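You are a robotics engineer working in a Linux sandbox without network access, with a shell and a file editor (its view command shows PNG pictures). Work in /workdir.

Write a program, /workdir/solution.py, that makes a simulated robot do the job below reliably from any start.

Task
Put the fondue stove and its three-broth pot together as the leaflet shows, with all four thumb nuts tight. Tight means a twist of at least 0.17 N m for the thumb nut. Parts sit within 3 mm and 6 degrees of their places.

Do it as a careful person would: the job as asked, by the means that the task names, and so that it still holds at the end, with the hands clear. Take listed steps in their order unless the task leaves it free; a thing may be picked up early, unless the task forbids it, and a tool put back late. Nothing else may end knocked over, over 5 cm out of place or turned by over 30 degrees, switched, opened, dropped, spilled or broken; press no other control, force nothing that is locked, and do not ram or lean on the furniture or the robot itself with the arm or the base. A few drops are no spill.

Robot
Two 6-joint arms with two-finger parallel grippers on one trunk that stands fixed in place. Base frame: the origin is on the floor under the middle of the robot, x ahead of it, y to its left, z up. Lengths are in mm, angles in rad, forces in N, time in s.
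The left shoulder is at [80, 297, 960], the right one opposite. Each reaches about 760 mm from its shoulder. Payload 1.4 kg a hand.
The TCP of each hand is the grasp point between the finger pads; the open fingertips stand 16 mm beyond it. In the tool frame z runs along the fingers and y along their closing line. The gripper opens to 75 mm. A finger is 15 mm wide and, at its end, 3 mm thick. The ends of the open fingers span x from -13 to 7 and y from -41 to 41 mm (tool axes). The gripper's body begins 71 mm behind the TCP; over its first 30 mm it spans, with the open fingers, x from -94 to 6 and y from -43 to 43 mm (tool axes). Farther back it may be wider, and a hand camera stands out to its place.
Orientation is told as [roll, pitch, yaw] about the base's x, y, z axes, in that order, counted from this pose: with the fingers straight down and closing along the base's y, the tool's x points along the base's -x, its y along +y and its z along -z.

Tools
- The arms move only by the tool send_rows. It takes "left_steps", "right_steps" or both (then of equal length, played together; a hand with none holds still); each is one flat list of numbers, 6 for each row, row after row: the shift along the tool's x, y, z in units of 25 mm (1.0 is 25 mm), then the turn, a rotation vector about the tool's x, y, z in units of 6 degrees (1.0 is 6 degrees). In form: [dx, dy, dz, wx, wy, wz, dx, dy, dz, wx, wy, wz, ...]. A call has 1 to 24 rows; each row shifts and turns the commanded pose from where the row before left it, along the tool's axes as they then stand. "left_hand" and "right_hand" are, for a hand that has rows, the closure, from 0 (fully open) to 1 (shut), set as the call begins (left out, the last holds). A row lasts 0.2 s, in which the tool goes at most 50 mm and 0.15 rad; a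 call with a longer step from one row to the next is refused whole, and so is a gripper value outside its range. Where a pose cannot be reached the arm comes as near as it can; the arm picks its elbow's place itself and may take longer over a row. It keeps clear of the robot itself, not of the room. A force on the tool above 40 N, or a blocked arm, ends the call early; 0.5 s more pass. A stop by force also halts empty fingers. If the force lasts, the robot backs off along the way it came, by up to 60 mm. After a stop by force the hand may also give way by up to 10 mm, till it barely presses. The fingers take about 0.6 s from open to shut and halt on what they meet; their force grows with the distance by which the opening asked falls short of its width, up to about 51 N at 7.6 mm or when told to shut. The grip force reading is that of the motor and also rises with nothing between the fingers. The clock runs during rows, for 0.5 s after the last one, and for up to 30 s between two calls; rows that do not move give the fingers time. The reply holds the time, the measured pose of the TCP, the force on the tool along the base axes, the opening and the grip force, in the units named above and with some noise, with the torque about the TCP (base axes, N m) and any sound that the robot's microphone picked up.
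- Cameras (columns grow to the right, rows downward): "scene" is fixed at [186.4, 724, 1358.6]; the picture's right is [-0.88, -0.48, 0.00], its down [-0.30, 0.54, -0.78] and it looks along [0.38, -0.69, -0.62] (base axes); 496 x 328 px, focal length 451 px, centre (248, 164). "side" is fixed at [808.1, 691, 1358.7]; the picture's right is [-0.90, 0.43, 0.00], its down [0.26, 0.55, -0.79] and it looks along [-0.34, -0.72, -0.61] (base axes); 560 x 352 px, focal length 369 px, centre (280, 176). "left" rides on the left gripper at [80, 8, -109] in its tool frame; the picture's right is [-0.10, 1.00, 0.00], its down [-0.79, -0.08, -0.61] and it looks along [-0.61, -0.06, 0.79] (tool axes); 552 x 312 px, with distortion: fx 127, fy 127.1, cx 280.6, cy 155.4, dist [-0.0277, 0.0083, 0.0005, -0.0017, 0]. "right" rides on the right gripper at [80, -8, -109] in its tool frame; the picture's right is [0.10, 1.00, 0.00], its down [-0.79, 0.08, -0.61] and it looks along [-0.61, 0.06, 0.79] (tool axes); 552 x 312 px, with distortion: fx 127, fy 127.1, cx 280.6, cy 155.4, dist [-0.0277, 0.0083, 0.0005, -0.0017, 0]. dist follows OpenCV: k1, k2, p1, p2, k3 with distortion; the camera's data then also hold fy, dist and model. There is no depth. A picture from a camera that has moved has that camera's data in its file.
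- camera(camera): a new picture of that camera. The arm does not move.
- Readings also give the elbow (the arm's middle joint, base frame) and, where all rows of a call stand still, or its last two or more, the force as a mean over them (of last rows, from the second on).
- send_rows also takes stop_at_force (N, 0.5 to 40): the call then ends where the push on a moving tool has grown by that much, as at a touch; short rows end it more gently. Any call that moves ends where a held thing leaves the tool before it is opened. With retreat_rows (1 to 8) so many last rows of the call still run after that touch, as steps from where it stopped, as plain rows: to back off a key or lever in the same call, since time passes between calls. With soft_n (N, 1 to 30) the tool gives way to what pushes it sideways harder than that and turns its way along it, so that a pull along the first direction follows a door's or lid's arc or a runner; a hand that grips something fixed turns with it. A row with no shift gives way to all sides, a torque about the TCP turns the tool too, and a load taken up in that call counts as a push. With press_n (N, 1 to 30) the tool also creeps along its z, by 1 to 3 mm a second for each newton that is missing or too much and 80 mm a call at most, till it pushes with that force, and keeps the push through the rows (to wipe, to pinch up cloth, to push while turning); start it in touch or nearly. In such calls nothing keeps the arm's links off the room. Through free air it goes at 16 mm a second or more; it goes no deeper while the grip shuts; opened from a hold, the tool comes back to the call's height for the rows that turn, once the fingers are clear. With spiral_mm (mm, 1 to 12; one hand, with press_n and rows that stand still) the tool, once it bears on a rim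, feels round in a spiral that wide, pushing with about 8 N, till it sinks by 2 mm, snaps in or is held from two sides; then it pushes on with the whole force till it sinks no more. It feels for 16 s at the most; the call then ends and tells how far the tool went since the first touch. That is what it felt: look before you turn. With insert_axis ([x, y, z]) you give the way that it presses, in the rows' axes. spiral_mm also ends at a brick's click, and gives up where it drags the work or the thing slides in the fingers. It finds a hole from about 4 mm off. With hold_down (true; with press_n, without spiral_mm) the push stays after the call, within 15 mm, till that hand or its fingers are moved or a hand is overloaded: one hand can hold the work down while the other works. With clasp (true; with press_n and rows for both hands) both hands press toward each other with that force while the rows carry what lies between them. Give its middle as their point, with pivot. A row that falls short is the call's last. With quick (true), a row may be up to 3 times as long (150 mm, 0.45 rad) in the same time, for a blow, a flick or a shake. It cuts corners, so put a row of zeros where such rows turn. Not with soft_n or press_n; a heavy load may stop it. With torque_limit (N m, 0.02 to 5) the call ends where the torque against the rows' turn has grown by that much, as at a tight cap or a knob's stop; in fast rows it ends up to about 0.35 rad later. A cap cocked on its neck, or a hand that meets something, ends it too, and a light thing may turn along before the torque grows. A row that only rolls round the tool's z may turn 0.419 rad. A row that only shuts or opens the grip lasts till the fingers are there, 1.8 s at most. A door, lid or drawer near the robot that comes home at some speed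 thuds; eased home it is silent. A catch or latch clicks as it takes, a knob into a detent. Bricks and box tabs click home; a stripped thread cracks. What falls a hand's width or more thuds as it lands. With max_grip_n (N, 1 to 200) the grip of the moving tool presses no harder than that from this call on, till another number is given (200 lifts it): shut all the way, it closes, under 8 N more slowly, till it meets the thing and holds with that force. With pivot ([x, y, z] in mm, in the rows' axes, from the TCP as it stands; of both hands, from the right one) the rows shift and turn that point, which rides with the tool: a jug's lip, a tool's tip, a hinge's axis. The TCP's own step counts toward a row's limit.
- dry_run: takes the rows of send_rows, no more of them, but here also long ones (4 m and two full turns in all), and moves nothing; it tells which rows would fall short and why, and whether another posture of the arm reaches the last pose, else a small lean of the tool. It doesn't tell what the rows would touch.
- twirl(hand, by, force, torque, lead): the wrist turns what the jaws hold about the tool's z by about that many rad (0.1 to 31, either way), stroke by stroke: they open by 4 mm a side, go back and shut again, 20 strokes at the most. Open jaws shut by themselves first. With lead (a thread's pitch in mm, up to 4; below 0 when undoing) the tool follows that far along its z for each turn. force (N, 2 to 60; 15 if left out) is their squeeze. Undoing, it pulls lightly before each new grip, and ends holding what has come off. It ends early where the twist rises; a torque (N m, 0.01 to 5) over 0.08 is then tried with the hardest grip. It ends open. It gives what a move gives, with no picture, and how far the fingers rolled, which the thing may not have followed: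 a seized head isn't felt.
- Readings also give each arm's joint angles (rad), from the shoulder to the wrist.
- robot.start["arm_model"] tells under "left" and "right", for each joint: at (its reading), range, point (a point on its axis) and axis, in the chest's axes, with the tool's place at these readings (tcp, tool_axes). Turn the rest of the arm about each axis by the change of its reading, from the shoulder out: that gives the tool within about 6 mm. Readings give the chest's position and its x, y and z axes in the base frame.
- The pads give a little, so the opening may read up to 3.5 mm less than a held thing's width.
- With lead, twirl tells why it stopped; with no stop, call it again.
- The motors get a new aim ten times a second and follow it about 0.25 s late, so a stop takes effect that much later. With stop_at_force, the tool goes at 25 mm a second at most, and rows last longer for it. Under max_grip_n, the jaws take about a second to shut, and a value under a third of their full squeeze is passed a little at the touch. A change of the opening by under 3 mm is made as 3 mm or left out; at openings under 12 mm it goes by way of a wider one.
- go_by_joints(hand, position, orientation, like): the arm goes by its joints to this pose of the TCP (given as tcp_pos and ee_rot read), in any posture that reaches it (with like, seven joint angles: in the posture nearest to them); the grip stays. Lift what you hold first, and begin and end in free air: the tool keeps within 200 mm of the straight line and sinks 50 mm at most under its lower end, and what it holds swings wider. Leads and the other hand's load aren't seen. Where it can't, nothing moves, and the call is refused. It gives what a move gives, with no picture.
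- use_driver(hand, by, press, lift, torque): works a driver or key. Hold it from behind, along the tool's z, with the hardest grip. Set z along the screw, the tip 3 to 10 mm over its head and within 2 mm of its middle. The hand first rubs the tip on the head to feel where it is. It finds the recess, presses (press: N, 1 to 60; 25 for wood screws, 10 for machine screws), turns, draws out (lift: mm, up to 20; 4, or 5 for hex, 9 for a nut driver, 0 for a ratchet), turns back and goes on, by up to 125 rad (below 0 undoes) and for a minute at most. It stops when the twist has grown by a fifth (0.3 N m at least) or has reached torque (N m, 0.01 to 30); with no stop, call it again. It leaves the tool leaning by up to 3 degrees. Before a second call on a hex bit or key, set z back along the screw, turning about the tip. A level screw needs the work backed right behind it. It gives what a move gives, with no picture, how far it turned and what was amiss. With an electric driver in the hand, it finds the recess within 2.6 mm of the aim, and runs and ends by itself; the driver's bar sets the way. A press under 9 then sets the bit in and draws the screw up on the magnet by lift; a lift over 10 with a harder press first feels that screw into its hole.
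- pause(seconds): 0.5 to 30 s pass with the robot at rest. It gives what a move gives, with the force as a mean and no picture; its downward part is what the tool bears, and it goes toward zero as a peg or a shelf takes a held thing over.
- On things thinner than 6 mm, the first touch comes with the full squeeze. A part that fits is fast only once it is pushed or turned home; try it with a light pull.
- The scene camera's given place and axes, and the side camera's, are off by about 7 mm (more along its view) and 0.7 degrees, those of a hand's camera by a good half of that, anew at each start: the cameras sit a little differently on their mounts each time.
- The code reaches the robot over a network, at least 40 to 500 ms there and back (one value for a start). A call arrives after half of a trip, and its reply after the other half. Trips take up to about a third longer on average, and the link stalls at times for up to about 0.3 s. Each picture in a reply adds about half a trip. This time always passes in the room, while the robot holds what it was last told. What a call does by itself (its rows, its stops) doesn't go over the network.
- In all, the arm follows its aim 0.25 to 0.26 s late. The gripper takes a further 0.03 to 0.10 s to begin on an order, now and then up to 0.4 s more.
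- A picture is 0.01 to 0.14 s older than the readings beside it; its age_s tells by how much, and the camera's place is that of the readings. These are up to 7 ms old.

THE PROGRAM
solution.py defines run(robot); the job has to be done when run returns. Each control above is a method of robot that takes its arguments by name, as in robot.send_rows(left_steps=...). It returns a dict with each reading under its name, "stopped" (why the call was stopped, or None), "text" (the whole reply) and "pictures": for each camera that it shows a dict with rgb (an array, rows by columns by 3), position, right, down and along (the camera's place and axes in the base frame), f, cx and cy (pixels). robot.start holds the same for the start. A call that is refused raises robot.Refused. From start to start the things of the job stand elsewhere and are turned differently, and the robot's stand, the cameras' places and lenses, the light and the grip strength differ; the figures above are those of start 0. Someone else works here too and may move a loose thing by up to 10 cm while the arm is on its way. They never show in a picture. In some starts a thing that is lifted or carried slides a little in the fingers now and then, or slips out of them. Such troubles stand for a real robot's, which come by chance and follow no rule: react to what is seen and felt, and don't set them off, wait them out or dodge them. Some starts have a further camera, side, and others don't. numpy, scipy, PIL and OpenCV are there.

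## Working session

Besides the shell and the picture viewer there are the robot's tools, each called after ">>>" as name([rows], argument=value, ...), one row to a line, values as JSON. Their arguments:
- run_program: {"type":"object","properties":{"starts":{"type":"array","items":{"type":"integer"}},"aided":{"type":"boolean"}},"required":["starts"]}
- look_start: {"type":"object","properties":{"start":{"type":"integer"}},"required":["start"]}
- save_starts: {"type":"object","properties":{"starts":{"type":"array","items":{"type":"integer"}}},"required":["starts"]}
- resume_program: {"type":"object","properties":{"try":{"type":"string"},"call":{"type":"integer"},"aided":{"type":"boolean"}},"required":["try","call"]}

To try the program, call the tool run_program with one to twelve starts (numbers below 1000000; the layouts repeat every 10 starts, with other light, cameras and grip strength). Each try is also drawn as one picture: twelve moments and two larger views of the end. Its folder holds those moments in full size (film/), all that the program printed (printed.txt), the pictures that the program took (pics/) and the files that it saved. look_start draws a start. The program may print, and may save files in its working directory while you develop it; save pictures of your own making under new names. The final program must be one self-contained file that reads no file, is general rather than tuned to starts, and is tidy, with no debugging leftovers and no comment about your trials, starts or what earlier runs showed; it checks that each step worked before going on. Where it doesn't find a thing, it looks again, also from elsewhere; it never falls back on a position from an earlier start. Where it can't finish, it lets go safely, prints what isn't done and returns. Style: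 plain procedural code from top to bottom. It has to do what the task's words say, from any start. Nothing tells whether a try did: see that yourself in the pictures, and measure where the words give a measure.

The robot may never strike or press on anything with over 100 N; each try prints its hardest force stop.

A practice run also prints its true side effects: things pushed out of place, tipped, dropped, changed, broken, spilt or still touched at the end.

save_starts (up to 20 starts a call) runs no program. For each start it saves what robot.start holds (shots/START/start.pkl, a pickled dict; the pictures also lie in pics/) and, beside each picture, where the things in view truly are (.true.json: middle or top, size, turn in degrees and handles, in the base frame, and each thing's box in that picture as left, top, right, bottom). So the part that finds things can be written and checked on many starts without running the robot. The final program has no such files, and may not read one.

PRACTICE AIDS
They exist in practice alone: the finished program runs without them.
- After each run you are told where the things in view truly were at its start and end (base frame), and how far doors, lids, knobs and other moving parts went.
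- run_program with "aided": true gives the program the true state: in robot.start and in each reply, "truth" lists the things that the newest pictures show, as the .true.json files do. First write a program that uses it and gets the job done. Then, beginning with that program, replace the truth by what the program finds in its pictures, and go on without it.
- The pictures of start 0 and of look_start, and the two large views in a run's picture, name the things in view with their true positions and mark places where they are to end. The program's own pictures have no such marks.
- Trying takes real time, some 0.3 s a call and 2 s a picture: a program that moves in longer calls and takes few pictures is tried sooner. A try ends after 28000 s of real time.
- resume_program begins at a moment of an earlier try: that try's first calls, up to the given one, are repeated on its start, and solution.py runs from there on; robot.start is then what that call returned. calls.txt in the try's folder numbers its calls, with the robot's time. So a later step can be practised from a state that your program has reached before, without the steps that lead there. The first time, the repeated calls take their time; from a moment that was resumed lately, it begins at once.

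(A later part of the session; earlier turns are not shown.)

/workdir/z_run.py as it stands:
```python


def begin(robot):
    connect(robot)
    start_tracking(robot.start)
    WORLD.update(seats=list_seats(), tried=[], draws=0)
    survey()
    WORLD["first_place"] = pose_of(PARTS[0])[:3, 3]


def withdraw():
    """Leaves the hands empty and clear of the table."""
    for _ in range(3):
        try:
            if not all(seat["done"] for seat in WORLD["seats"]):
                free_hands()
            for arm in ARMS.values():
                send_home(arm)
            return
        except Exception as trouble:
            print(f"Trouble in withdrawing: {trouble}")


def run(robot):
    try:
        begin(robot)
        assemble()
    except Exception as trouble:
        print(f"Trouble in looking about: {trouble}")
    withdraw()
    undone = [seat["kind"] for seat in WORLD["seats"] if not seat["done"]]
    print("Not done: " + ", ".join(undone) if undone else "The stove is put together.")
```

```bash
cd /workdir; ls; ls src; wc -l src/*.py z_run.py devlog.py; cat mk.sh; cp -r src src_v6
```

```text
calib.py
dev.py
dev_shapes0.py
devba.py
devlog.py
e1.py
e2.py
e3.py
e4.py
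e5.py
e6.py
ed.py
exp_lib.py
kin.py
leaf.py
mk.sh
mont.py
nt.sh
pics
rp.py
runs
shots
show.py
solution.py
src
src_v1
src_v2
src_v3
src_v4
src_v5
st.py
start0
t1.py
t10.py
t11.py
t12.py
t13.py
t14.py
t15.py
t16.py
t17.py
t18.py
t19.py
t2.py
t20.py
t21.py
t22.py
t23.py
t24.py
t25.py
t26.py
t27.py
t28.py
t29.py
t3.py
t30.py
t31.py
t32.py
t33.py
t34.py
t35.py
t36.py
t37.py
t38.py
t39.py
t4.py
t40.py
t41.py
t42.py
t43.py
t44.py
t45.py
t46.py
t47.py
t48.py
t49.py
t5.py
t50.py
t51.py
t52.py
t53.py
t54.py
t55.py
t56.py
t57.py
t58.py
t59.py
t6.py
t60.py
t61.py
t62.py
t63.py
t64.py
t7.py
t8.py
t9.py
txt.py
up.py
v
wd.py
x1.py
x2.py
x3.py
x4.py
z_run.py
a_math.py
b0_solids.py
b1_shapes.py
b2_kinds.py
c_see.py
d_arm.py
e_track.py
f_find.py
g_plan.py
h_survey.py
i_work.py
   109 src/a_math.py
    46 src/b0_solids.py
    42 src/b1_shapes.py
    55 src/b2_kinds.py
   210 src/c_see.py
   227 src/d_arm.py
   205 src/e_track.py
   203 src/f_find.py
   450 src/g_plan.py
   129 src/h_survey.py
   481 src/i_work.py
    32 z_run.py
    59 devlog.py
  2248 total
# mk.sh [run file] [state file to resume from]
cd /workdir; cat src/*.py ${1:-z_run.py} devlog.py > solution.py
if [ -n "$2" ]; then python - "$2" <<'PY'
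import sys,base64,zlib,re
f=sys.argv[1];s=open('solution.py').read()
open('solution.py','w').write(s.replace('#STATE',"_BASE = %s; _STATE = %r"%(re.search(r'state_(\d+)',f)[1],base64.b64encode(zlib.compress(open(f,'rb').read())).decode())))
PY
fi
python -m pyflakes solution.py 2>/dev/null | grep -v redefinition | head; python -c "import solution"
```

```bash
cd /workdir; cat src/d_arm.py; cat src/e_track.py
```

```text
# ---------------------------------------------------------------- arms

JOINTS = [0, 1, 3, 4, 5, 6]
LEVER = np.array([1, 1, 1, 200, 200, 200.0])
SIDES = {"left": 1, "right": -1}
DEAD_BANDS = np.array([0.05, 0.32, 0.1, 0.65, 0.35, 0.45]) * DEG  # how far friction holds each joint back
SCATTER = np.array([0.08, 0.15, 0.3, 0.25, 0.2, 0.2]) * DEG  # how far off its forecast a joint comes to rest
WORLD = {}
ARMS = {}


def make_arm(start, name):
    model = start["arm_model"][name]
    chest = frame(start["chest position"], squared(start["chest axes"]))
    points = apply(chest, model["point"])[JOINTS]
    axes = unit(np.array(model["axis"])[JOINTS] @ chest[:3, :3].T)
    twists = np.zeros((6, 4, 4))
    for twist, point, axis in zip(twists, points, axes):
        twist[:3, :3], twist[:3, 3] = skew(axis), np.cross(point, axis)
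    at = np.array(model["at"])[JOINTS]
    return {"name": name, "points": points, "axes": axes, "joints": twists, "at": at,
            "range": np.array(model["range"])[JOINTS].T, "tool": chest @ frame(model["tcp"], squared(model["tool_axes"])),
            "angles": at.copy(), "opening": 75, "load": None, "errors": np.zeros(6), "play": np.eye(4),
            "adrift": True, "way": np.zeros(6), "sag": np.zeros(6), "sag_variance": np.full(6, (0.3 * DEG) ** 2)}


def forward(arm, angles):
    """The TCP's pose and the joints' points and axes, for one set of joint angles or many."""
    pose, points, axes = np.eye(4) * np.ones(np.shape(angles)[:-1] + (1, 1)), [], []
    for k, twist in enumerate(arm["joints"]):
        points.append(pose[..., :3, :3] @ arm["points"][k] + pose[..., :3, 3])
        axes.append(pose[..., :3, :3] @ arm["axes"][k])
        turn = (angles[..., k] - arm["at"][k])[..., None, None]
        pose = pose @ (np.eye(4) + np.sin(turn) * twist + (1 - np.cos(turn)) * twist @ twist)
    return pose @ arm["tool"], np.stack(points, -2), np.stack(axes, -2)


def inverse(arm, poses, guess=None, rounds=25):
    """The joint angles for TCP poses, and by how many mm they miss."""
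    angles = np.ones(poses.shape[:-2] + (1,)) * (arm["at"] if guess is None else guess)
    if guess is None:
        turn = bearing(poses[..., :3, 3] - 240 * poses[..., :3, 2] - arm["points"][0])
        angles[..., 0] += wrap(turn - bearing(arm["points"][3] - arm["points"][0])) * arm["axes"][0, 2]
    for _ in range(rounds):
        pose, points, axes = forward(arm, angles)
        turn = np.cross(pose[..., :3, :3], poses[..., :3, :3], axis=-2).sum(-1) / 2
        miss = np.concatenate([poses[..., :3, 3] - pose[..., :3, 3], turn], -1) * LEVER
        if norm(miss).max() < 0.005:
            break
        slopes = np.concatenate([np.cross(axes, pose[..., None, :3, 3] - points), axes], -1) * LEVER
        step = np.linalg.solve(slopes @ np.swapaxes(slopes, -1, -2) + 30 * np.eye(6), slopes @ miss[..., None])[..., 0]
        angles = np.clip(angles + step / np.maximum(1, np.abs(step).max(-1, keepdims=True) / 0.3), *arm["range"])
    return angles, norm(miss)


def tool(arm, angles=None):
    """Where the TCP truly is, as far as the pictures have told."""
    return forward(arm, (arm["angles"] if angles is None else angles) + arm["errors"])[0] @ arm["play"]


def solve(arm, poses, guess=None):
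    """The joint readings at which the TCP truly has these poses, and by how many mm they miss."""
    angles, miss = inverse(arm, poses @ inv(arm["play"]), guess)
    return angles - arm["errors"], miss


def take_readings(reply):
    WORLD["reply"] = reply
    for name, arm in ARMS.items():
        axes = Rotation.from_euler("xyz", reply[name + "_ee_rot"]).as_matrix() @ FINGERS_DOWN
        arm["angles"] = inverse(arm, frame(reply[name + "_tcp_pos"], axes), np.array(reply[name + "_joint angles"])[JOINTS])[0]
        arm["width"] = reply[name + "_gripper_width"]


def commanded(arm):
    """The pose that the robot was last told to hold. After a stop that isn't known, and a move by the joints sets it anew."""
    if arm["adrift"]:
        robot, name = WORLD["robot"], arm["name"]
        pose = forward(arm, arm["angles"] + arm["sag"])[0]
        turn = Rotation.from_matrix(pose[:3, :3] @ FINGERS_DOWN.T).as_euler("xyz")
        try:
            take_readings(robot.go_by_joints(hand=name, position=pose[:3, 3].tolist(), orientation=turn.tolist(),
                                             like=WORLD["reply"][name + "_joint angles"]))
            arm.update(told=pose, way=np.zeros(6), adrift=False)
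        except robot.Refused:
            arm["told"] = forward(arm, arm["angles"])[0]
    return arm["told"]


def send(names, **options):
    """Sends rows to the named arms and takes in the reply."""
    reply = WORLD["robot"].send_rows(**options)
    take_readings(reply)
    for name in names:
        ARMS[name]["adrift"] |= bool(reply["stopped"]) or "out of reach" in reply["text"]
    return reply


def rows_along(arm, orders):
    """The rows that command an arm to one set of joint angles after the other."""
    rows, pose = [], commanded(arm)
    for ahead in forward(arm, orders)[0]:
        step = inv(pose) @ ahead
        row = np.r_[step[:3, 3], rotvec(step)]
        row /= max(1, norm(row[:3]) / 49, norm(row[3:]) / 0.148)
        pose = pose @ frame(row[:3], rot(row[3:]))
        rows += np.r_[row[:3] / 25, row[3:] / (6 * DEG)].tolist()
    arm["told"] = pose
    return rows


def orders_for(arm, track):
    """The joint angles to command for a track: each joint has to run ahead by what its load and its friction cost."""
    orders, steps = [], np.diff(np.vstack([arm["angles"], track]), axis=0)
    commanded(arm)
    for angles, step in zip(track, steps):
        arm["way"] = np.clip(arm["way"] + step / (0.04 * DEG), -1, 1)
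        orders.append(angles + arm["sag"] + DEAD_BANDS * arm["way"])
    return np.array(orders)


def learn_sag(arm, travel):
    """Refines, after a move in free air, how far each joint sags under its load."""
    lag = inverse(arm, arm["told"], arm["angles"])[0] - arm["angles"] - arm["sag"]
    moved = np.abs(travel) > 0.15 * DEG
    surprise = lag - np.where(moved, DEAD_BANDS * arm["way"], np.clip(lag, -DEAD_BANDS, DEAD_BANDS))
    arm["sag_variance"] += (0.4 * SCATTER) ** 2 + (0.004 * norm(travel)) ** 2
    gain = arm["sag_variance"] / (arm["sag_variance"] + SCATTER ** 2)
    arm["sag"] += gain * np.clip(surprise, -2 * DEG, 2 * DEG)
    arm["sag_variance"] *= 1 - gain * moved


def holding(arm):
    return arm["load"] is not None and abs(arm["width"] - arm["held"]) < max(0.6 * arm["held"], 0.5)


def play(orders, opening=None, **options):
    """Commands arms through their lists of joint angles. Tells whether a limit on torque ended the move."""
    count = max(map(len, orders.values())) + 1
    for first in range(0, count, 24):
        for name, angles in orders.items():
            numbers = np.minimum(np.arange(first, min(first + 24, count)), len(angles) - 1)
            options[name + "_steps"] = rows_along(ARMS[name], angles[numbers])
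            if opening is not None:
                ARMS[name]["opening"] = opening
                options[name + "_hand"] = 1 - opening / 75
        reply = send(orders, **options)
        for name in orders:
            check(not ARMS[name]["load"] or holding(ARMS[name]), f"a part slipped out of the {name} hand")
        if reply["stopped"]:
            check("torque" in reply["stopped"], reply["stopped"])
            return True
    return False


def between(poses, pace):
    """Poses along straight lines through the given ones, at most pace mm apart; a turn counts at a lever."""
    steps = []
    for start, end in zip(poses[:-1], poses[1:]):
        step = gap(end, start)
        count = int(max(norm(step[:3]), 280 * norm(step[3:])) / pace) + 1
        steps.append(nudged(start, np.outer(np.arange(1, count + 1) / count, step)))
    return np.concatenate(steps)


def follow(tracks, free=True, **options):
    """Leads hands from where they are along tracks of joint angles; free tells that they touch nothing."""
    before = {name: ARMS[name]["angles"] for name in tracks}
    stopped = play({name: orders_for(ARMS[name], track) for name, track in tracks.items()}, **options)
    for name, angles in before.items():
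        if free and not ARMS[name]["adrift"]:
            learn_sag(ARMS[name], ARMS[name]["angles"] - angles)
    return stopped


def glide(goals, pace=30, **options):
    """Moves hands, each through its list of poses."""
    return follow({name: solve(ARMS[name], between([tool(ARMS[name])] + list(poses), pace), ARMS[name]["angles"])[0]
                   for name, poses in goals.items()}, **options)


def settle(arm, goal, slack, tries=4):
    """Brings the TCP to a pose in small steps, till it is within so many mm of it."""
    for _ in range(tries):
        if norm(gap(goal, tool(arm)) * [1, 1, 0.5, 60, 60, 60]) < slack:
            break
        glide({arm["name"]: [goal]}, pace=8)


def creep(arm, point, shift):
    """Shifts a point that rides with the hand by a few mm, and tells how far it should have gone.

    Only the first three joints turn, as they stick least, and the shoulder never turns back upward."""
    order = inverse(arm, commanded(arm), arm["angles"])[0]
    _, points, axes = forward(arm, arm["angles"] + arm["errors"])
    slopes, weights = np.cross(axes[:3], point - points[:3]), np.array([1, 1, 0.1])
    down = -np.sign(slopes[1, 2])
    for _ in range(2):
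        step = np.linalg.solve(slopes * weights @ slopes.T + 100 * np.eye(3), slopes * weights @ shift)
        slopes[1] *= step[1] * down >= 0
    order[:3] += step
    order[1] += (down - arm["way"][1]) * DEAD_BANDS[1]
    arm["way"][1] = down
    play({arm["name"]: order[None]})
    return step @ slopes


def feel_round(arm):
    """Lets the robot press the held part lightly on a rim and feel round in a spiral for the way in."""
    rows = {arm["name"] + "_steps": [0.0] * 12}
    send([arm["name"]], **rows, press_n=2, spiral_mm=4, insert_axis=(-tool(arm)[2, :3]).tolist())
    arm["adrift"] = True
    check(holding(arm), f"a part slipped out of the {arm['name']} hand")


def set_jaws(arm, opening):
    arm["opening"] = opening
    send([arm["name"]], **{arm["name"] + "_steps": [0.0] * 6, arm["name"] + "_hand": 1 - opening / 75})


def connect(robot):
    WORLD.clear()
    WORLD["robot"] = robot
    for name in SIDES:
        ARMS[name] = make_arm(robot.start, name)
    take_readings(robot.start)

# ---------------------------------------------------------------- where things are
# One Kalman filter holds the arms' errors, the cameras' mounts and the parts. Each camera and part
# has an offset from its carrier: the room (None), an arm or the stove's base.

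PLAY = np.array([1.5, 1.5, 1.5, 0.3 * DEG, 0.3 * DEG, 0.3 * DEG])
CAMERA_PLACE = np.array([80.1, 7.9, -109.3])  # of the left hand's camera, in the tool's frame
CAMERAS = {}
PARTS = []


def doubts(across, height, lean, yaw):
    return np.array([across, across, height, lean * DEG, lean * DEG, yaw * DEG])


def enlist(item, doubt):
    size = len(WORLD["cov"])
    item["slot"] = np.arange(size, size + len(doubt))
    WORLD["cov"] = np.pad(WORLD["cov"], (0, len(doubt)))
    WORLD["items"].append(item)
    loosen(item, doubt)
    return item


def loosen(item, doubt):
    WORLD["cov"][item["slot"], item["slot"]] += np.square(doubt)


def unsettle(part, doubt, about=None):
    """Adds to the doubt of a part's pose; it is told in the axes of about, or in upright ones at the part's middle."""
    about = frame(middle_of(part)) if about is None else about
    spread = inv(adjoint(pose_of(part))) @ adjoint(about) * doubt
    WORLD["cov"][np.ix_(part["slot"], part["slot"])] += spread @ spread.T


def reset(part, pose, doubt):
    """Forgets what was known of a part; it now rests in the room at about this pose."""
    part.update(carrier=None, offset=pose, found=True, missed=0)
    WORLD["cov"][part["slot"]] = WORLD["cov"][:, part["slot"]] = 0
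    unsettle(part, doubt)


def pose_of(item):
    if item is None:
        return np.eye(4)
    return tool(item) if "joints" in item else pose_of(item["carrier"]) @ item["offset"]


def middle_of(part):
    return apply(pose_of(part), part["shape"][0]["middle"])


def motion_of(item):
    """How the item moves with each of the filter's unknowns."""
    if item is None:
        return np.zeros((6, len(WORLD["cov"])))
    motion = motion_of(item.get("carrier"))
    if "joints" in item:
        _, points, axes = forward(item, item["angles"] + item["errors"])
        motion[:, item["slot"][:6]] = np.hstack([np.cross(points, axes), axes]).T
    if "slot" in item:
        motion[:, item["slot"][-6:]] += adjoint(pose_of(item))
    return motion


def correct(step):
    for item in WORLD["items"]:
        own = step[item["slot"]]
        key = "play" if "joints" in item else "offset"
        item[key] = item[key] @ frame(own[-6:-3], rot(own[-3:]))
        if "joints" in item:
            item["errors"] = item["errors"] + own[:6]


def age_play(arm, least=0.01):
    """What the pictures told of an arm's play holds only near where they were taken."""
    pose = forward(arm, arm["angles"])[0]
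    kept = (1 - least) * np.exp(-(norm(gap(pose, arm["seen_at"]) * LEVER) / 300) ** 2)
    arm["seen_at"] = pose
    arm["play"] = frame(kept * arm["play"][:3, 3], rot(kept * rotvec(arm["play"])))
    WORLD["cov"][arm["slot"][6:]] *= kept
    WORLD["cov"][:, arm["slot"][6:]] *= kept
    loosen(arm, np.r_[np.zeros(6), PLAY * np.sqrt(1 - kept ** 2)])


def hand_over(item, carrier):
    """From now on the item moves with this carrier."""
    pose = pose_of(item)
    change = np.eye(len(WORLD["cov"]))
    change[item["slot"]] += inv(adjoint(pose)) @ (motion_of(item["carrier"]) - motion_of(carrier))
    WORLD["cov"] = change @ WORLD["cov"] @ change.T
    item.update(carrier=carrier, offset=inv(pose_of(carrier)) @ pose)


def believe(item, pose, doubt, seen_from=None):
    """Takes in that the item is at a pose, or appears there to a camera, within a doubt in its own axes."""
    now = pose_of(item)
    step = inv(now) @ pose
    slopes = inv(adjoint(now)) @ (motion_of(item) - motion_of(seen_from))
    gain = WORLD["cov"] @ slopes.T @ inv(slopes @ WORLD["cov"] @ slopes.T + np.diag(np.square(doubt)))
    WORLD["cov"] -= gain @ slopes @ WORLD["cov"]
    correct(gain @ np.r_[step[:3, 3], rotvec(step)])


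def start_tracking(start):
    WORLD.update(cov=np.zeros((0, 0)), items=[])
    CAMERAS.clear()
    PARTS.clear()
    for arm in ARMS.values():
        arm["seen_at"] = tool(arm)
        enlist(arm, np.r_[np.full(6, 1.6 * DEG), PLAY])
    for name, arm in ARMS.items():
        pose = make_view(start["pictures"][name])["pose"]
        mount = frame(CAMERA_PLACE * [1, SIDES[name], 1], (inv(tool(arm)) @ pose)[:3, :3])
        camera = {"carrier": arm, "offset": mount, "mount": mount, "bias": gap(pose, tool(arm) @ mount)[:3]}
        CAMERAS[name] = enlist(camera, doubts(2.7, 5.5, 0.25, 0.25))


def fingers_of(arm):
    offsets = {side: frame((0, side * arm["width"] / 2, 0)) for side in (-1, 1)}
    return [{"kind": "finger", "carrier": arm, "shape": FINGERS[side], "offset": offset, "pose": tool(arm) @ offset}
            for side, offset in offsets.items()]


def blinds_of(arm, own):
    """Rough shapes of an arm that hide what lies behind them."""
    blinds = [{"shape": HAND, "pose": tool(arm)}]
    if own:
        return blinds
    blinds += [{"shape": FINGER_BLINDS[side], "pose": finger["pose"]} for side, finger in zip((-1, 1), fingers_of(arm))]
    joints = forward(arm, arm["angles"] + arm["errors"])[1]
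    for start, end in zip(joints[:-1], joints[1:]):
        axis = unit(end - start)
        side = unit(np.cross(axis, [0.3, 0.9, 0.1]))
        link = lathe([(0, -45), (52, -45), (52, norm(end - start) + 45), (0, norm(end - start) + 45)], ["blind"] * 3)
        blinds.append({"shape": [link], "pose": frame(start, np.column_stack([side, np.cross(axis, side), axis]))})
    return blinds


def take_view(name):
    """Takes a picture with a hand's camera. Its place, less a steady bias, is a fresh reading of the arm."""
    camera, arm = CAMERAS[name], ARMS[name]
    view = make_view(WORLD["robot"].camera(camera=name)["pictures"][name])
    hand = view["pose"] @ inv(camera["mount"])
    camera["bias"] += 0.12 * (gap(hand, forward(arm, arm["angles"])[0])[:3] - camera["bias"])
    view["angles"] = arm["angles"] = inverse(arm, shifted(hand, -camera["bias"]), arm["angles"])[0]
    age_play(arm)
    view.update(camera=camera, pose=pose_of(camera), fingers=fingers_of(arm),
                blinds=[blind for other in ARMS.values() for blind in blinds_of(other, other is arm)])
    return view


def move_view(view, pose):
    """Gives a view a better camera pose; what hides things from it goes along."""
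    for blind in view["blinds"]:
        blind["pose"] = pose @ inv(view["pose"]) @ blind["pose"]
    for finger in view["fingers"]:
        finger["pose"] = pose @ inv(view["camera"]["offset"]) @ finger["offset"]
    view["pose"] = pose


def scene_for(view):
    """The parts whose places are known, with their poses brought up to date, and the camera's own fingers."""
    parts = [part for part in PARTS if part["found"]]
    for part in parts:
        part["pose"] = pose_of(part)
    return parts + view["fingers"]


def evidence(edges, misses, weights):
    """The normal equations that a thing's edges give for its motion; a common shift or swelling counts little."""
    slopes = np.column_stack([edges["slope"], np.cross(edges["world"], edges["slope"]),
                              edges["normal"], edges["outward"], misses])
    sums = slopes.T @ (slopes * weights[:, None])
    bias = np.diag([0.12, 0.12, 0.25]) ** 2
    sums -= sums[:, 6:9] @ inv(sums[6:9, 6:9] + inv(bias)) @ sums[6:9]
    return sums[:6, :6], sums[:6, 9]


def digest(view, reaches=(5, 4, 3, 2, 2)):
    """Fits all that is known to the edges in a picture. Notes for each part how much of it showed as expected."""
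    size = len(WORLD["cov"])
    total = np.zeros(size)
    for reach in reaches:
        things = scene_for(view)
        edges = expected_edges(view, things, range(len(things)))
        misses, weights = match_edges(view, edges, reach)
        robust = weights / (1 + (misses / (0.25 * reach)) ** 2) / 0.8 ** 2
        matrix, vector, camera = np.zeros((size, size)), np.zeros(size), motion_of(view["camera"])
        for k, thing in enumerate(things):
            own = edges["thing"] == k
            worth = edges["worth"][own]
            thing["shown"] = worth.sum()
            thing["support"] = (worth * (weights[own] > 0.3 * worth) * (abs(misses[own]) < 1)).sum() / max(worth.sum(), 1e-9)
            if own.sum() > 5 and (reach > 2 or thing["support"] > 0.35):
                square, line = evidence({key: value[own] for key, value in edges.items()}, misses[own], robust[own])
                motion = motion_of(thing) - camera
                matrix += motion.T @ square @ motion
                vector += motion.T @ line
        cov = np.linalg.solve(np.eye(size) + WORLD["cov"] @ matrix, WORLD["cov"])
        step = cov @ (vector + matrix @ total) - total
        correct(step)
        total += step
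        move_view(view, pose_of(view["camera"]))
    WORLD["cov"] = (cov + cov.T) / 2
```

```bash
cd /workdir; cat src/i_work.py
```

```text
# ---------------------------------------------------------------- handling parts


def state(part):
    return f"{part['kind']} {part['support']:.2f}/{part['shown']:.0f}"


def approach(part, arm, grip, opening):
    """Brings the open fingers round a part, guided by the hand's camera."""
    facts, name = GRIPS[part["kind"]], arm["name"]
    WORLD["tried"].append(pose_of(part) @ grip)
    travel(arm, shifted(pose_of(part) @ grip, UP * 45), opening)
    for height in (min(facts["top"] - facts["low"] + 4, 30), 0):
        before = pose_of(part)
        unsettle(part, doubts(4, 0, 0, 4) if height else doubts(1, 0, 0, 1))
        view = look(name, WIDE)
        regain(part, view, doubts(5, 0, 0, 5))
        note(" hover", state(part), gap(pose_of(part), before)[[0, 1, 5]] * [1, 1, 1 / DEG])
        if absent(part):
            rise(arm, 30)
            look_for(part, arm, view)
            check(False, f"the {part['kind']} was not where it had been")
        check(norm(gap(pose_of(part), before) * LEVER) < 40, f"the {part['kind']} has moved")
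        goal = shifted(pose_of(part) @ grip, UP * height)
        check(solve(arm, goal, arm["angles"])[1] < 1, f"the {part['kind']} is out of reach")
        glide({name: [goal]}, pace=10)
        settle(arm, goal, 2 if height else 1.5, 3)
        check(norm(gap(tool(arm), goal)[:3]) < 6, f"the fingers don't get round the {part['kind']}")
    note(" at", err(inv(grip) @ inv(pose_of(part)) @ tool(arm)))


def grasp(part, arm, grip, opening):
    width = GRIPS[part["kind"]]["width"]
    approach(part, arm, grip, opening)
    set_jaws(arm, 0)
    arm["held"] = arm["width"]
    note(" width", arm["width"], WORLD["reply"][arm["name"] + "_grasp_force"])
    check(max(width - 5, 0.4) < arm["width"] < width + 4, f"the grip on the {part['kind']} is not right")


def look_at_load(arm, slide, droop=0.2):
    """Looks how the held part sits; it may have slid down between the pads, swung in them or drooped to one side.

    Only a part that reaches far out of the pads swings much, and only one that is held by its wall droops much."""
    part, pose = arm["load"], tool(arm)
    pivot, fair = upright(*pose[:3, 3], bearing(pose[:3, 1]) - 90 * DEG), max(0.35, 0.72 * part["support"])
    swing = 1.3 * DEG * min(1, (norm(part["offset"][:3, 3]) / 55) ** 2)
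    doubt = np.array([0.3, 0.1, 1, droop * DEG, swing, 0.3 * DEG])
    unsettle(part, slide * doubt, pivot)
    view = look(arm["name"], WIDE if slide > 1 else (4, 3, 2, 2))
    regain(part, view, doubts(3, 4, 6, 4) if "wall" in GRIPS[part["kind"]] else 4.5 * doubt, pivot, fair)
    return view


def check_hold(part):
    check(part["support"] > 0.22 or part["shown"] < 12, f"the {part['kind']} has slid far in the fingers")


def sunk(part):
    """How far a part on the stove has to rise to be free of its seat."""
    seat = SEATS[part["kind"]]
    near = norm(middle_of(part)[:2] - middle_of(PARTS[0])[:2]) < 110
    return near * max(0, TABLE + seat["height"] + seat["entry"] - pose_of(part)[2, 3])


def pick(plan):
    """Takes hold of a part as planned and lifts it."""
    part, arm, grip, slant = plan["part"], plan["arm"], plan["grip"], plan.get("slant", 0)
    if "end" in plan:
        reset(part, pose_of(part) @ plan["end"], doubts(4, 0.1, 0.1, 4))
    grasp(part, arm, inv(pose_of(part)) @ swung(part, grip, slant) @ grip, GRIPS[part["kind"]]["opening"] + 40 * abs(slant))
    pose = swung(part, grip, slant)
    aside = (inv(tool(arm)) @ pose @ grip)[1, 3]
    part["offset"] = inv(pose_of(part["carrier"])) @ shifted(pose, -aside * tool(arm)[:3, 1])
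    unsettle(part, doubts(1 + 5 * abs(slant), 0.2, 0.5, 1 + 3 * lying(part)))
    tips = "wall" in GRIPS[part["kind"]] or on_stove(part)
    view = look(arm["name"], WIDE if lying(part) else (5, 4, 3, 2, 2))
    regain(part, view, doubts(2, tips, 4 * tips, 6), frame(tool(arm)[:3, 3]))
    if not on_stove(part):
        part["came_from"] = pose_of(part)
    hand_over(part, arm)
    arm["load"], part["seat"] = part, None
    note(" shut", state(part), err(part["offset"] @ grip))
    arm["sag_variance"] += (0.3 * DEG) ** 2
    rise(arm, 35 + sunk(part))
    look_at_load(arm, 1.5, 1.5 if "wall" in GRIPS[part["kind"]] else 0.3)
    note(" lifted", state(part), err(part["offset"] @ grip), arm["width"], WORLD["reply"][arm["name"] + "_ft_force"])
    check_hold(part)


def held_at(part, pose, height=0.0):
    """The TCP's pose with the held part so far above a pose."""
    return shifted(pose, UP * height) @ inv(part["offset"])


def sink(arm, place, depth, play):
    """Lowers the held part's foot onto a place in small steps, and on till it is stopped or has gone so deep.

    Below the place it is steered only where it is off by more than the play."""
    foot, owed = pose_of(arm["load"])[:3, 3], 0
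    for _ in range(24):
        aside, height = (place - foot)[:2], foot[2] - place[2]
        if owed > 3.2 + np.clip(height - 2, 0, 2.3) or height < -depth:
            break
        if height > 0:
            due = creep(arm, foot, np.r_[0.7 * aside, -np.clip(height + 1.8 - 4 * max(0, norm(aside) - 0.5), 0, 1.8)])
        else:
            due = creep(arm, foot, np.r_[0.7 * unit(aside) * np.clip(norm(aside) - play, 0, 1.5), -1.8])
        above, foot = foot, pose_of(arm["load"])[:3, 3]
        owed = 0.75 * owed + (foot - above - due)[2]


def let_go(arm, opening):
    """Takes the push off the fingers, opens them and lifts them away."""
    glide({arm["name"]: [shifted(tool(arm), UP * 0.3)]}, free=False)
    if arm["load"]:
        hand_over(arm["load"], None)
    arm["load"] = None
    set_jaws(arm, opening)
    arm["sag_variance"] += (0.3 * DEG) ** 2
    rise(arm, 42)


def set_down(arm, spot):
    """Stands or lays the held part at a spot on the table."""
    part = arm["load"]
    travel(arm, held_at(part, spot, 30))
    look_at_load(arm, 1.5)
    glide({arm["name"]: [held_at(part, spot, 5)]}, pace=10)
    settle(arm, held_at(part, spot, 5), 2.5, 1)
    sink(arm, spot[:3, 3] + 8 * UP, 9, 5)
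    let_go(arm, GRIPS[part["kind"]]["opening"])
    reset(part, shifted(spot, (pose_of(part) - spot)[:3, 3] * [1, 1, 0]), doubts(3, 0.1, 0.1, 3))
    view = look(arm["name"], WIDE)
    regain(part, view, doubts(5, 0, 0, 5))
    note(" parked", state(part), err(inv(spot) @ pose_of(part)))
    if absent(part):
        look_for(part, arm, view)


def shove(plan):
    """Pulls a hollow part nearer, or pushes a nut over, with the shut fingertips."""
    part, arm = plan["part"], plan["arm"]
    approach(part, arm, plan["grip"], 3)
    glide({arm["name"]: [shifted(tool(arm), shift) for shift in plan["path"]]}, pace=5, free=False)
    glide({arm["name"]: [shifted(tool(arm), 40 * UP - 0.1 * plan["path"][-1])]}, pace=10, free=False)
    set_jaws(arm, 75)
    look_for(part, arm, look(arm["name"], WIDE))


def stretch_at(places):
    """How far the arms have to reach for the farthest rod, with the base at each of the places."""
    reaches = [norm(places[..., None, :2] + CORNERS - arm["points"][0, :2]) for arm in ARMS.values()]
    return 0.8 * np.min(reaches, 0).max(-1) + 0.2 * np.mean(reaches, (0, -1))


def draw_base():
    """Pulls the base a little nearer by its front rods, if its back rods are hard to reach and the way is free."""
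    base, loaded = PARTS[0], list(filter(on_stove, PARTS))
    place, edge = pose_of(base)[:3, 3], apply(pose_of(base), SKINS["base"][SKINS["base"][:, 2] == 0])
    if stretch_at(place) < 635 or WORLD["draws"] > 2:
        return
    shifts = lattice((-42, -30), (0, 30), 3)
    shifts = shifts[norm(shifts) < 43] + (WORLD["first_place"] - place) * [1, 1, 0]
    swept = edge + np.multiply.outer([0.3, 0.65, 1], shifts)[:, :, None]
    room = room_round(swept.reshape(-1, 3), *loaded).reshape(swept.shape[:3]).min((0, 2))
    gains = (stretch_at(place) - stretch_at(place + shifts)) * (room > 7)
    goal, grips = upright(*place + shifts[gains.argmax()]), {}
    for name, side in SIDES.items() if gains.max() > 15 else ():
        holds = shifted(HOLDS["base"], (-67, 67 * side, 0))
        cost = pick_costs(base, holds)[name] + pose_costs(ARMS[name], goal @ holds, 30, known_parts(*loaded), base, 45)
        cost[side * np.sin(COURSES) > -0.3] = np.inf
        if np.isfinite(cost.min()):
            grips[name] = best_of(holds, cost)
    if len(grips) < 2:
        return
    note("draw base", f"{stretch_at(place):.0f}", err(pose_of(base)), shifts[gains.argmax()])
    WORLD["draws"] += 1
    for name, grip in grips.items():
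        grasp(base, ARMS[name], grip, GRIPS["base"]["opening"])
    start = pose_of(base)
    before = {name: tool(arm) for name, arm in ARMS.items()}
    glide({name: [goal @ inv(start) @ pose] for name, pose in before.items()}, pace=4, free=False)
    moved = np.mean([gap(tool(arm), before[name])[:3] for name, arm in ARMS.items()], 0)
    base["offset"] = shifted(start, moved * [1, 1, 0])
    unsettle(base, doubts(4, 0, 0, 2))
    for arm in ARMS.values():
        let_go(arm, GRIPS["base"]["opening"])
        regain(base, look(arm["name"], WIDE), doubts(5, 0, 0, 3))
        rise(arm, 45)
    note(" drawn", state(base), moved, err(pose_of(base)))


# ---------------------------------------------------------------- putting the stove together

# Where a part is tried in turn, in mm along and across the camera's line of sight.
AIMS = [(0, 0), (2, 0), (-2, 0), (0, 1.5), (0, -1.5), (4, 0), (-4, 0)]


def look_at_stove(arm, doubt):
    """Looks where the base has slid to, and how the held part sits."""
    base, before = PARTS[0], pose_of(PARTS[0])
    unsettle(base, doubts(doubt, 0, 0, doubt / 2.5))
    view = look_at_load(arm, min(doubt / 2, 1.5)) if arm["load"] else look(arm["name"], WIDE)
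    regain(base, view, doubts(5, 0, 0, 3))
    if base["shown"] > 30 and absent(base):
        find_near(base, [view])
        check(base["found"] and norm(gap(pose_of(base), before) * LEVER) < 30, "the base has moved")
    return view


def is_in(part, seat, slack):
    """Whether the foot of a part is all round inside the mouth of its seat, and within so many mm of its axis."""
    off, entry = gap(pose_of(part), place_of(seat)), seat["entry"]
    depth = entry - seat["bevel"] - off[2] - min(entry / 12, 1) * seat["rim"] * norm(off[3:5])
    return norm(off[:2]) < slack and depth > min(3.5, 0.55 * (entry - seat["drop"]))


def astray(part, seat):
    """Whether a part lies too far off or too much aslant for a small spiral to find its seat."""
    off = gap(pose_of(part), place_of(seat))
    return norm(off[:2]) > 5.5 or norm(off[3:5]) > 6 * DEG


def take_as_in(part, seat):
    """Takes in that the foot of a part lies on the axis of its seat."""
    believe(part, place_of(seat), doubts(seat["play"] + 0.5, 1e3, 1e3, 1e3), named(seat["on"])[0])


def where(part, seat):
    return state(part), gap(pose_of(part), shifted(place_of(seat), UP * seat["entry"])) / [1, 1, 1, DEG, DEG, DEG]


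def feed_in(arm, seat, aim):
    """Lowers the held part into the mouth of its seat, feeling round where it meets the rim. Tells whether it went in."""
    part, entry = arm["load"], seat["entry"]
    settle(arm, held_at(part, place_of(seat), entry + 10), 1.3, 3)
    look_at_stove(arm, 1)
    settle(arm, held_at(part, place_of(seat), entry + 9), 1.6, 2)
    sight = bearing(pose_of(part)[:3, 3] - pose_of(CAMERAS[arm["name"]])[:3, 3])
    mouth = place_of(seat)[:3, 3] + rot(UP * sight) @ np.r_[np.multiply(aim, 1 + seat["bevel"] / 3), entry + 1]
    note("  above", *where(part, seat))
    sink(arm, mouth, 1 + min(entry - seat["drop"], 8) + 1.5 * seat["bevel"], seat["play"] + seat["bevel"])
    note("  sunk", *where(part, seat))
    look_at_stove(arm, 1 + seat["bevel"] / 2)
    note(" probe", *where(part, seat))
    if is_in(part, seat, 5.5) or astray(part, seat) or seat["bevel"]:
        return is_in(part, seat, 5.5)
    feel_round(arm)
    note("  felt", *where(part, seat))
    unsettle(PARTS[0], doubts(4, 0, 0, 2))
    if is_in(part, seat, 13):
        take_as_in(part, seat)
    look_at_stove(arm, 2.5)
    note(" spiral", *where(part, seat), state(PARTS[0]), err(pose_of(PARTS[0]))[[0, 1, 5]])
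    return is_in(part, seat, 9)


def lower(arm, seat):
    """Lets the held part down in its seat to just above its place. Tells whether it went without catching."""
    part, rest = arm["load"], seat["drop"]
    for stride in (15 if seat["bevel"] else 45, 45, 45, 45):
        height = gap(pose_of(part), place_of(seat))[2]
        if height < rest + 2:
            break
        take_as_in(part, seat)
        glide({arm["name"]: [held_at(part, place_of(seat), max(rest, height - stride))]}, pace=7, free=False)
        if height > 15:
            look_at_stove(arm, 1.5)
        note("  lower", *where(part, seat), WORLD["reply"][arm["name"] + "_ft_force"])
        if seat["bevel"] and (absent(part) or astray(part, seat)):
            return False
    return True


def centre(arm, seat):
    """Draws the held part in its seat toward the stove's axis."""
    take_as_in(arm["load"], seat)
    for _ in range(2):
        foot = pose_of(arm["load"])[:3, 3]
        shift = apply(pose_of(PARTS[0]), seat["offset"][:3, 3]) + seat["drop"] * UP - foot
        if norm(shift * [1, 1, 0.4]) > 0.7:
            creep(arm, foot, np.clip(shift * [0.8, 0.8, 1], -3, [3, 3, 0]))
    note("  centred", *where(arm["load"], seat))


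def insert(arm, seat):
    """Gets the held part into its seat; where it catches, it is lifted and tried close by. Tells whether it is down."""
    part = arm["load"]
    for aim in AIMS:
        if feed_in(arm, seat, aim) and lower(arm, seat):
            down = gap(pose_of(part), place_of(seat))[2] < seat["drop"] + 5
            if down and KINDS[part["kind"]]["count"] == 1:
                centre(arm, seat)
            return down
        glide({arm["name"]: [shifted(tool(arm), UP * (10 + sunk(part)))]}, pace=5, free=False)
        look_at_stove(arm, 3)
    check(False, f"the {part['kind']} doesn't go into its seat")


def sits(part, seat):
    """Whether a part showed in its seat in the last picture."""
    off = gap(pose_of(part), place_of(seat))
    turn = abs(off[5]) if KINDS[part["kind"]]["period"] else 0
    return (part["shown"] > 4 and part["support"] > 0.35 and norm(off[:2]) < 5 and turn < 4 * DEG
            and abs(off[2]) < 2.8 and norm(off[3:5]) < min(5 * DEG, 2.4 / seat["rim"]))


def put(arm, seat):
    """Carries the held part to its seat, lets it down and makes sure that it sits there."""
    part, base = arm["load"], PARTS[0]
    travel(arm, held_at(part, place_of(seat), seat["entry"] + 18))
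    look_at_stove(arm, 3)
    note(" over", state(part), state(base), err(inv(place_of(seat)) @ pose_of(part)))
    check_hold(part)
    down = insert(arm, seat)
    let_go(arm, GRIPS[part["kind"]]["opening"])
    hand_over(part, base)
    if down:
        unsettle(part, doubts(3, 9, 3, 0))
        believe(part, place_of(seat), doubts(1, 0.1, 0.1, 1e3), base)
    for side in (0, 1, -1):
        unsettle(part, doubts(1, 1.5, 1.5, 2))
        if side:
            go_aside(arm, middle_of(part), side)
        view = look_at_stove(arm, 1.5 + abs(side))
        regain(part, view, doubts(4, 4 if down else 10, 4, 4))
        note(" left", state(part), gap(pose_of(part), place_of(seat)) / [1, 1, 1, DEG, DEG, DEG], state(base), err(pose_of(base))[[0, 1, 5]])
        if sits(part, seat):
            believe(part, place_of(seat), doubts(seat["play"], 0.3, 0.2, 1e3), named(seat["on"])[0])
            part.update(seat=seat, turned=0)
            return
    if absent(part):
        look_for(part, arm, view)
    check(False, f"the {part['kind']} doesn't sit in its place")


def look_at_nut(arm, nut):
    """Looks how far down its rod a nut is, and seeks it if it isn't there."""
    unsettle(nut, doubts(0, 0.5, 0, 0))
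    view = look_at_stove(arm, 2)
    note("  seen", f"{nut['turned']:.1f}", state(nut), err(nut["offset"])[:3], state(PARTS[0]), err(pose_of(PARTS[0]))[[0, 1, 5]])
    if absent(nut) and nut["turned"] < 2:
        rise(arm, 40)
        regain(nut, look_at_stove(arm, 3), doubts(1, 2, 1, 0))
        if absent(nut):
            nut["seat"] = None
            look_for(nut, arm, view)
        check(False, "a nut doesn't show on its rod")


def arc(nut, grip, start, end, step):
    """The TCP's poses as it goes clockwise round a nut, from the angle start to end, sinking a little."""
    angles = np.linspace(start, end, int(abs(end - start) / step) + 2)[1:]
    return [turning_pose(nut) @ upright(0, 0, 0.5 - 0.5 * angle, -angle) @ grip for angle in angles]


def tighten(nut):
    """Runs a nut down its thread, stroke by stroke, till its twist stops slow strokes again and again."""
    plan = best_strokes(nut)
    check(np.isfinite(plan["cost"]), "no hand can turn a nut")
    arm, grip, name = plan["arm"], plan["grip"], plan["arm"]["name"]
    note("tighten", name, f"span {plan['span'] / DEG:.0f} tilt {180 - lean_of(grip) / DEG:.0f} cost {plan['cost']:.1f}")
    WORLD["tried"].append(turning_pose(nut) @ grip)
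    travel(arm, shifted(turning_pose(nut) @ grip, UP * 33), 38)
    unseen, angle, stops = np.inf, 0, 0
    while stops < (3 if nut["turned"] > 5.5 else 6):
        if nut["turned"] > 10:
            nut["seat"] = None
            check(False, "a nut doesn't get tight")
        if unseen > 100 * DEG or stops:
            look_at_nut(arm, nut)
            unseen = 0
        way_back = arc(nut, grip, angle, 0, 7.5 * DEG)
        glide({name: way_back}, pace=40 if angle else 10)
        settle(arm, way_back[-1], 2, 3)
        check(norm(gap(tool(arm), way_back[-1])[:3]) < 5, "the fingers don't get round a nut")
        set_jaws(arm, 20 if nut["turned"] < 5.5 else 0)
        check(21 < arm["width"] < 29, "the fingers miss a nut")
        before, step = tool(arm), 1.5 if stops else 4 if nut["turned"] > 5.5 else 7
        twist = TWIST if nut["turned"] < 7.5 else SLIPPING_TWIST
        stopped = glide({name: arc(nut, grip, 0, plan["span"], step * DEG)}, pace=40, free=False, torque_limit=twist)
        angle = -gap(tool(arm), before)[5]
        note("  stroke", f"{angle / DEG:.0f}", arm["width"], WORLD["reply"][name + "_grasp_force"], WORLD["reply"][name + "_moment"][2], WORLD["reply"][name + "_ft_force"])
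        stops = (stops + 1 if angle < 25 * DEG else 1) if stopped else 0
        unseen += angle
        nut["turned"] += angle / (2 * np.pi)
        nut["offset"][2, 3] = max(nut["offset"][2, 3] - angle / (2 * np.pi), NUT_DOWN)
        set_jaws(arm, 38)
    rise(arm, 40)
    look_at_nut(arm, nut)
    note(" tight", f"{nut['turned']:.2f}", state(nut), err(nut["offset"])[:3])
    check(nut["offset"][2, 3] < NUT_DOWN + 2.5, "a nut is stuck on its thread")


def at_hand(seat):
    """The parts that could still go into a seat."""
    return [part for part in named(seat["kind"]) if part["found"] and not part["seat"]]


def advance(seat):
    """Does the next thing toward filling a seat: fits a part, or first makes that possible."""
    parts = at_hand(seat)
    parts = [part for part in parts if on_stove(part)] or [part for part in parts if not lying(part)] or parts
    check(parts, f"no {seat['kind']} is to be seen")
    plan = best_move(parts, seat)
    if plan["cost"] > 14:
        plan = cheapest([plan, best_clearing(parts, seat)])
    check(np.isfinite(plan["cost"]), f"no grip takes the {seat['kind']} to its place")
    note(plan["move"], plan["part"]["kind"], plan["goal"][:3, 3] if "goal" in plan else plan["path"][-1], plan["arm"]["name"], f"cost {plan['cost']:.1f} tilt {180 - lean_of(plan['grip']) / DEG:.0f}", f"slant {plan['slant'] / DEG:.0f}" if "slant" in plan else "")
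    if plan["move"] == "shove":
        shove(plan)
    elif plan["move"] == "park":
        pick(plan)
        set_down(plan["arm"], plan["goal"])
    else:
        seat["offset"] = inv(pose_of(PARTS[0])) @ frame(apply(pose_of(PARTS[0]), seat["offset"][:3, 3]), plan["goal"][:3, :3])
        pick(plan)
        put(plan["arm"], seat)


def free_hands():
    """Puts down what is still held, looks for what has slipped out, and takes the fingers away from the parts."""
    for arm in ARMS.values():
        part = arm["load"]
        if holding(arm):
            rise(arm, 45 + sunk(part))
            set_down(arm, best_parking(arm))
        elif part:
            hand_over(part, None)
            arm["load"], part["found"] = None, False
            rise(arm, 40)
            set_jaws(arm, 75)
            look_for(part, arm, look(arm["name"], WIDE))
        elif arm["opening"] < 75 and tool(arm)[2, 3] < TABLE + 240:
            let_go(arm, max(arm["opening"], min(arm["width"] + 16, 75)))


def filled_by(seat):
    return next((part for part in PARTS if part["seat"] is seat and part["found"]), None)


def fill(seat):
    """Gets a seat filled, and a nut tight, in spite of mishaps. Tells whether that worked."""
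    calm, vain_searches = True, 0
    for _ in range(14):
        try:
            if not calm:
                free_hands()
            review()
            search()
            calm, vain_searches = True, vain_searches + bool(missing(seat["kind"]))
            if vain_searches > 4 and not at_hand(seat) and not filled_by(seat):
                break
            if not any(leg["seat"] for leg in named("leg")):
                draw_base()
            if not filled_by(seat):
                advance(seat)
            if filled_by(seat):
                if seat["kind"] == "nut":
                    tighten(filled_by(seat))
                WORLD["tried"].clear()
                return True
        except Exception as trouble:
            print(f"Trouble with the {seat['kind']}: {trouble}")
            note("TROUBLE", trouble, "" if isinstance(trouble, RuntimeError) else _tb.format_exc()[-600:])
            calm = False
    return False


def list_seats():
    return [{"bevel": 0, "drop": 0.08 * facts["entry"], **facts, "kind": kind, "done": False, "offset": upright(*spot, facts["height"], facts.get("yaw", 0))}
            for kind, facts in SEATS.items() for spot in (CORNERS if KINDS[kind]["count"] > 1 else [(0, 0)])]


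def assemble():
    for seat in WORLD["seats"]:
        seat["done"] = seat["done"] or fill(seat)
        if not seat["done"]:
            break
```

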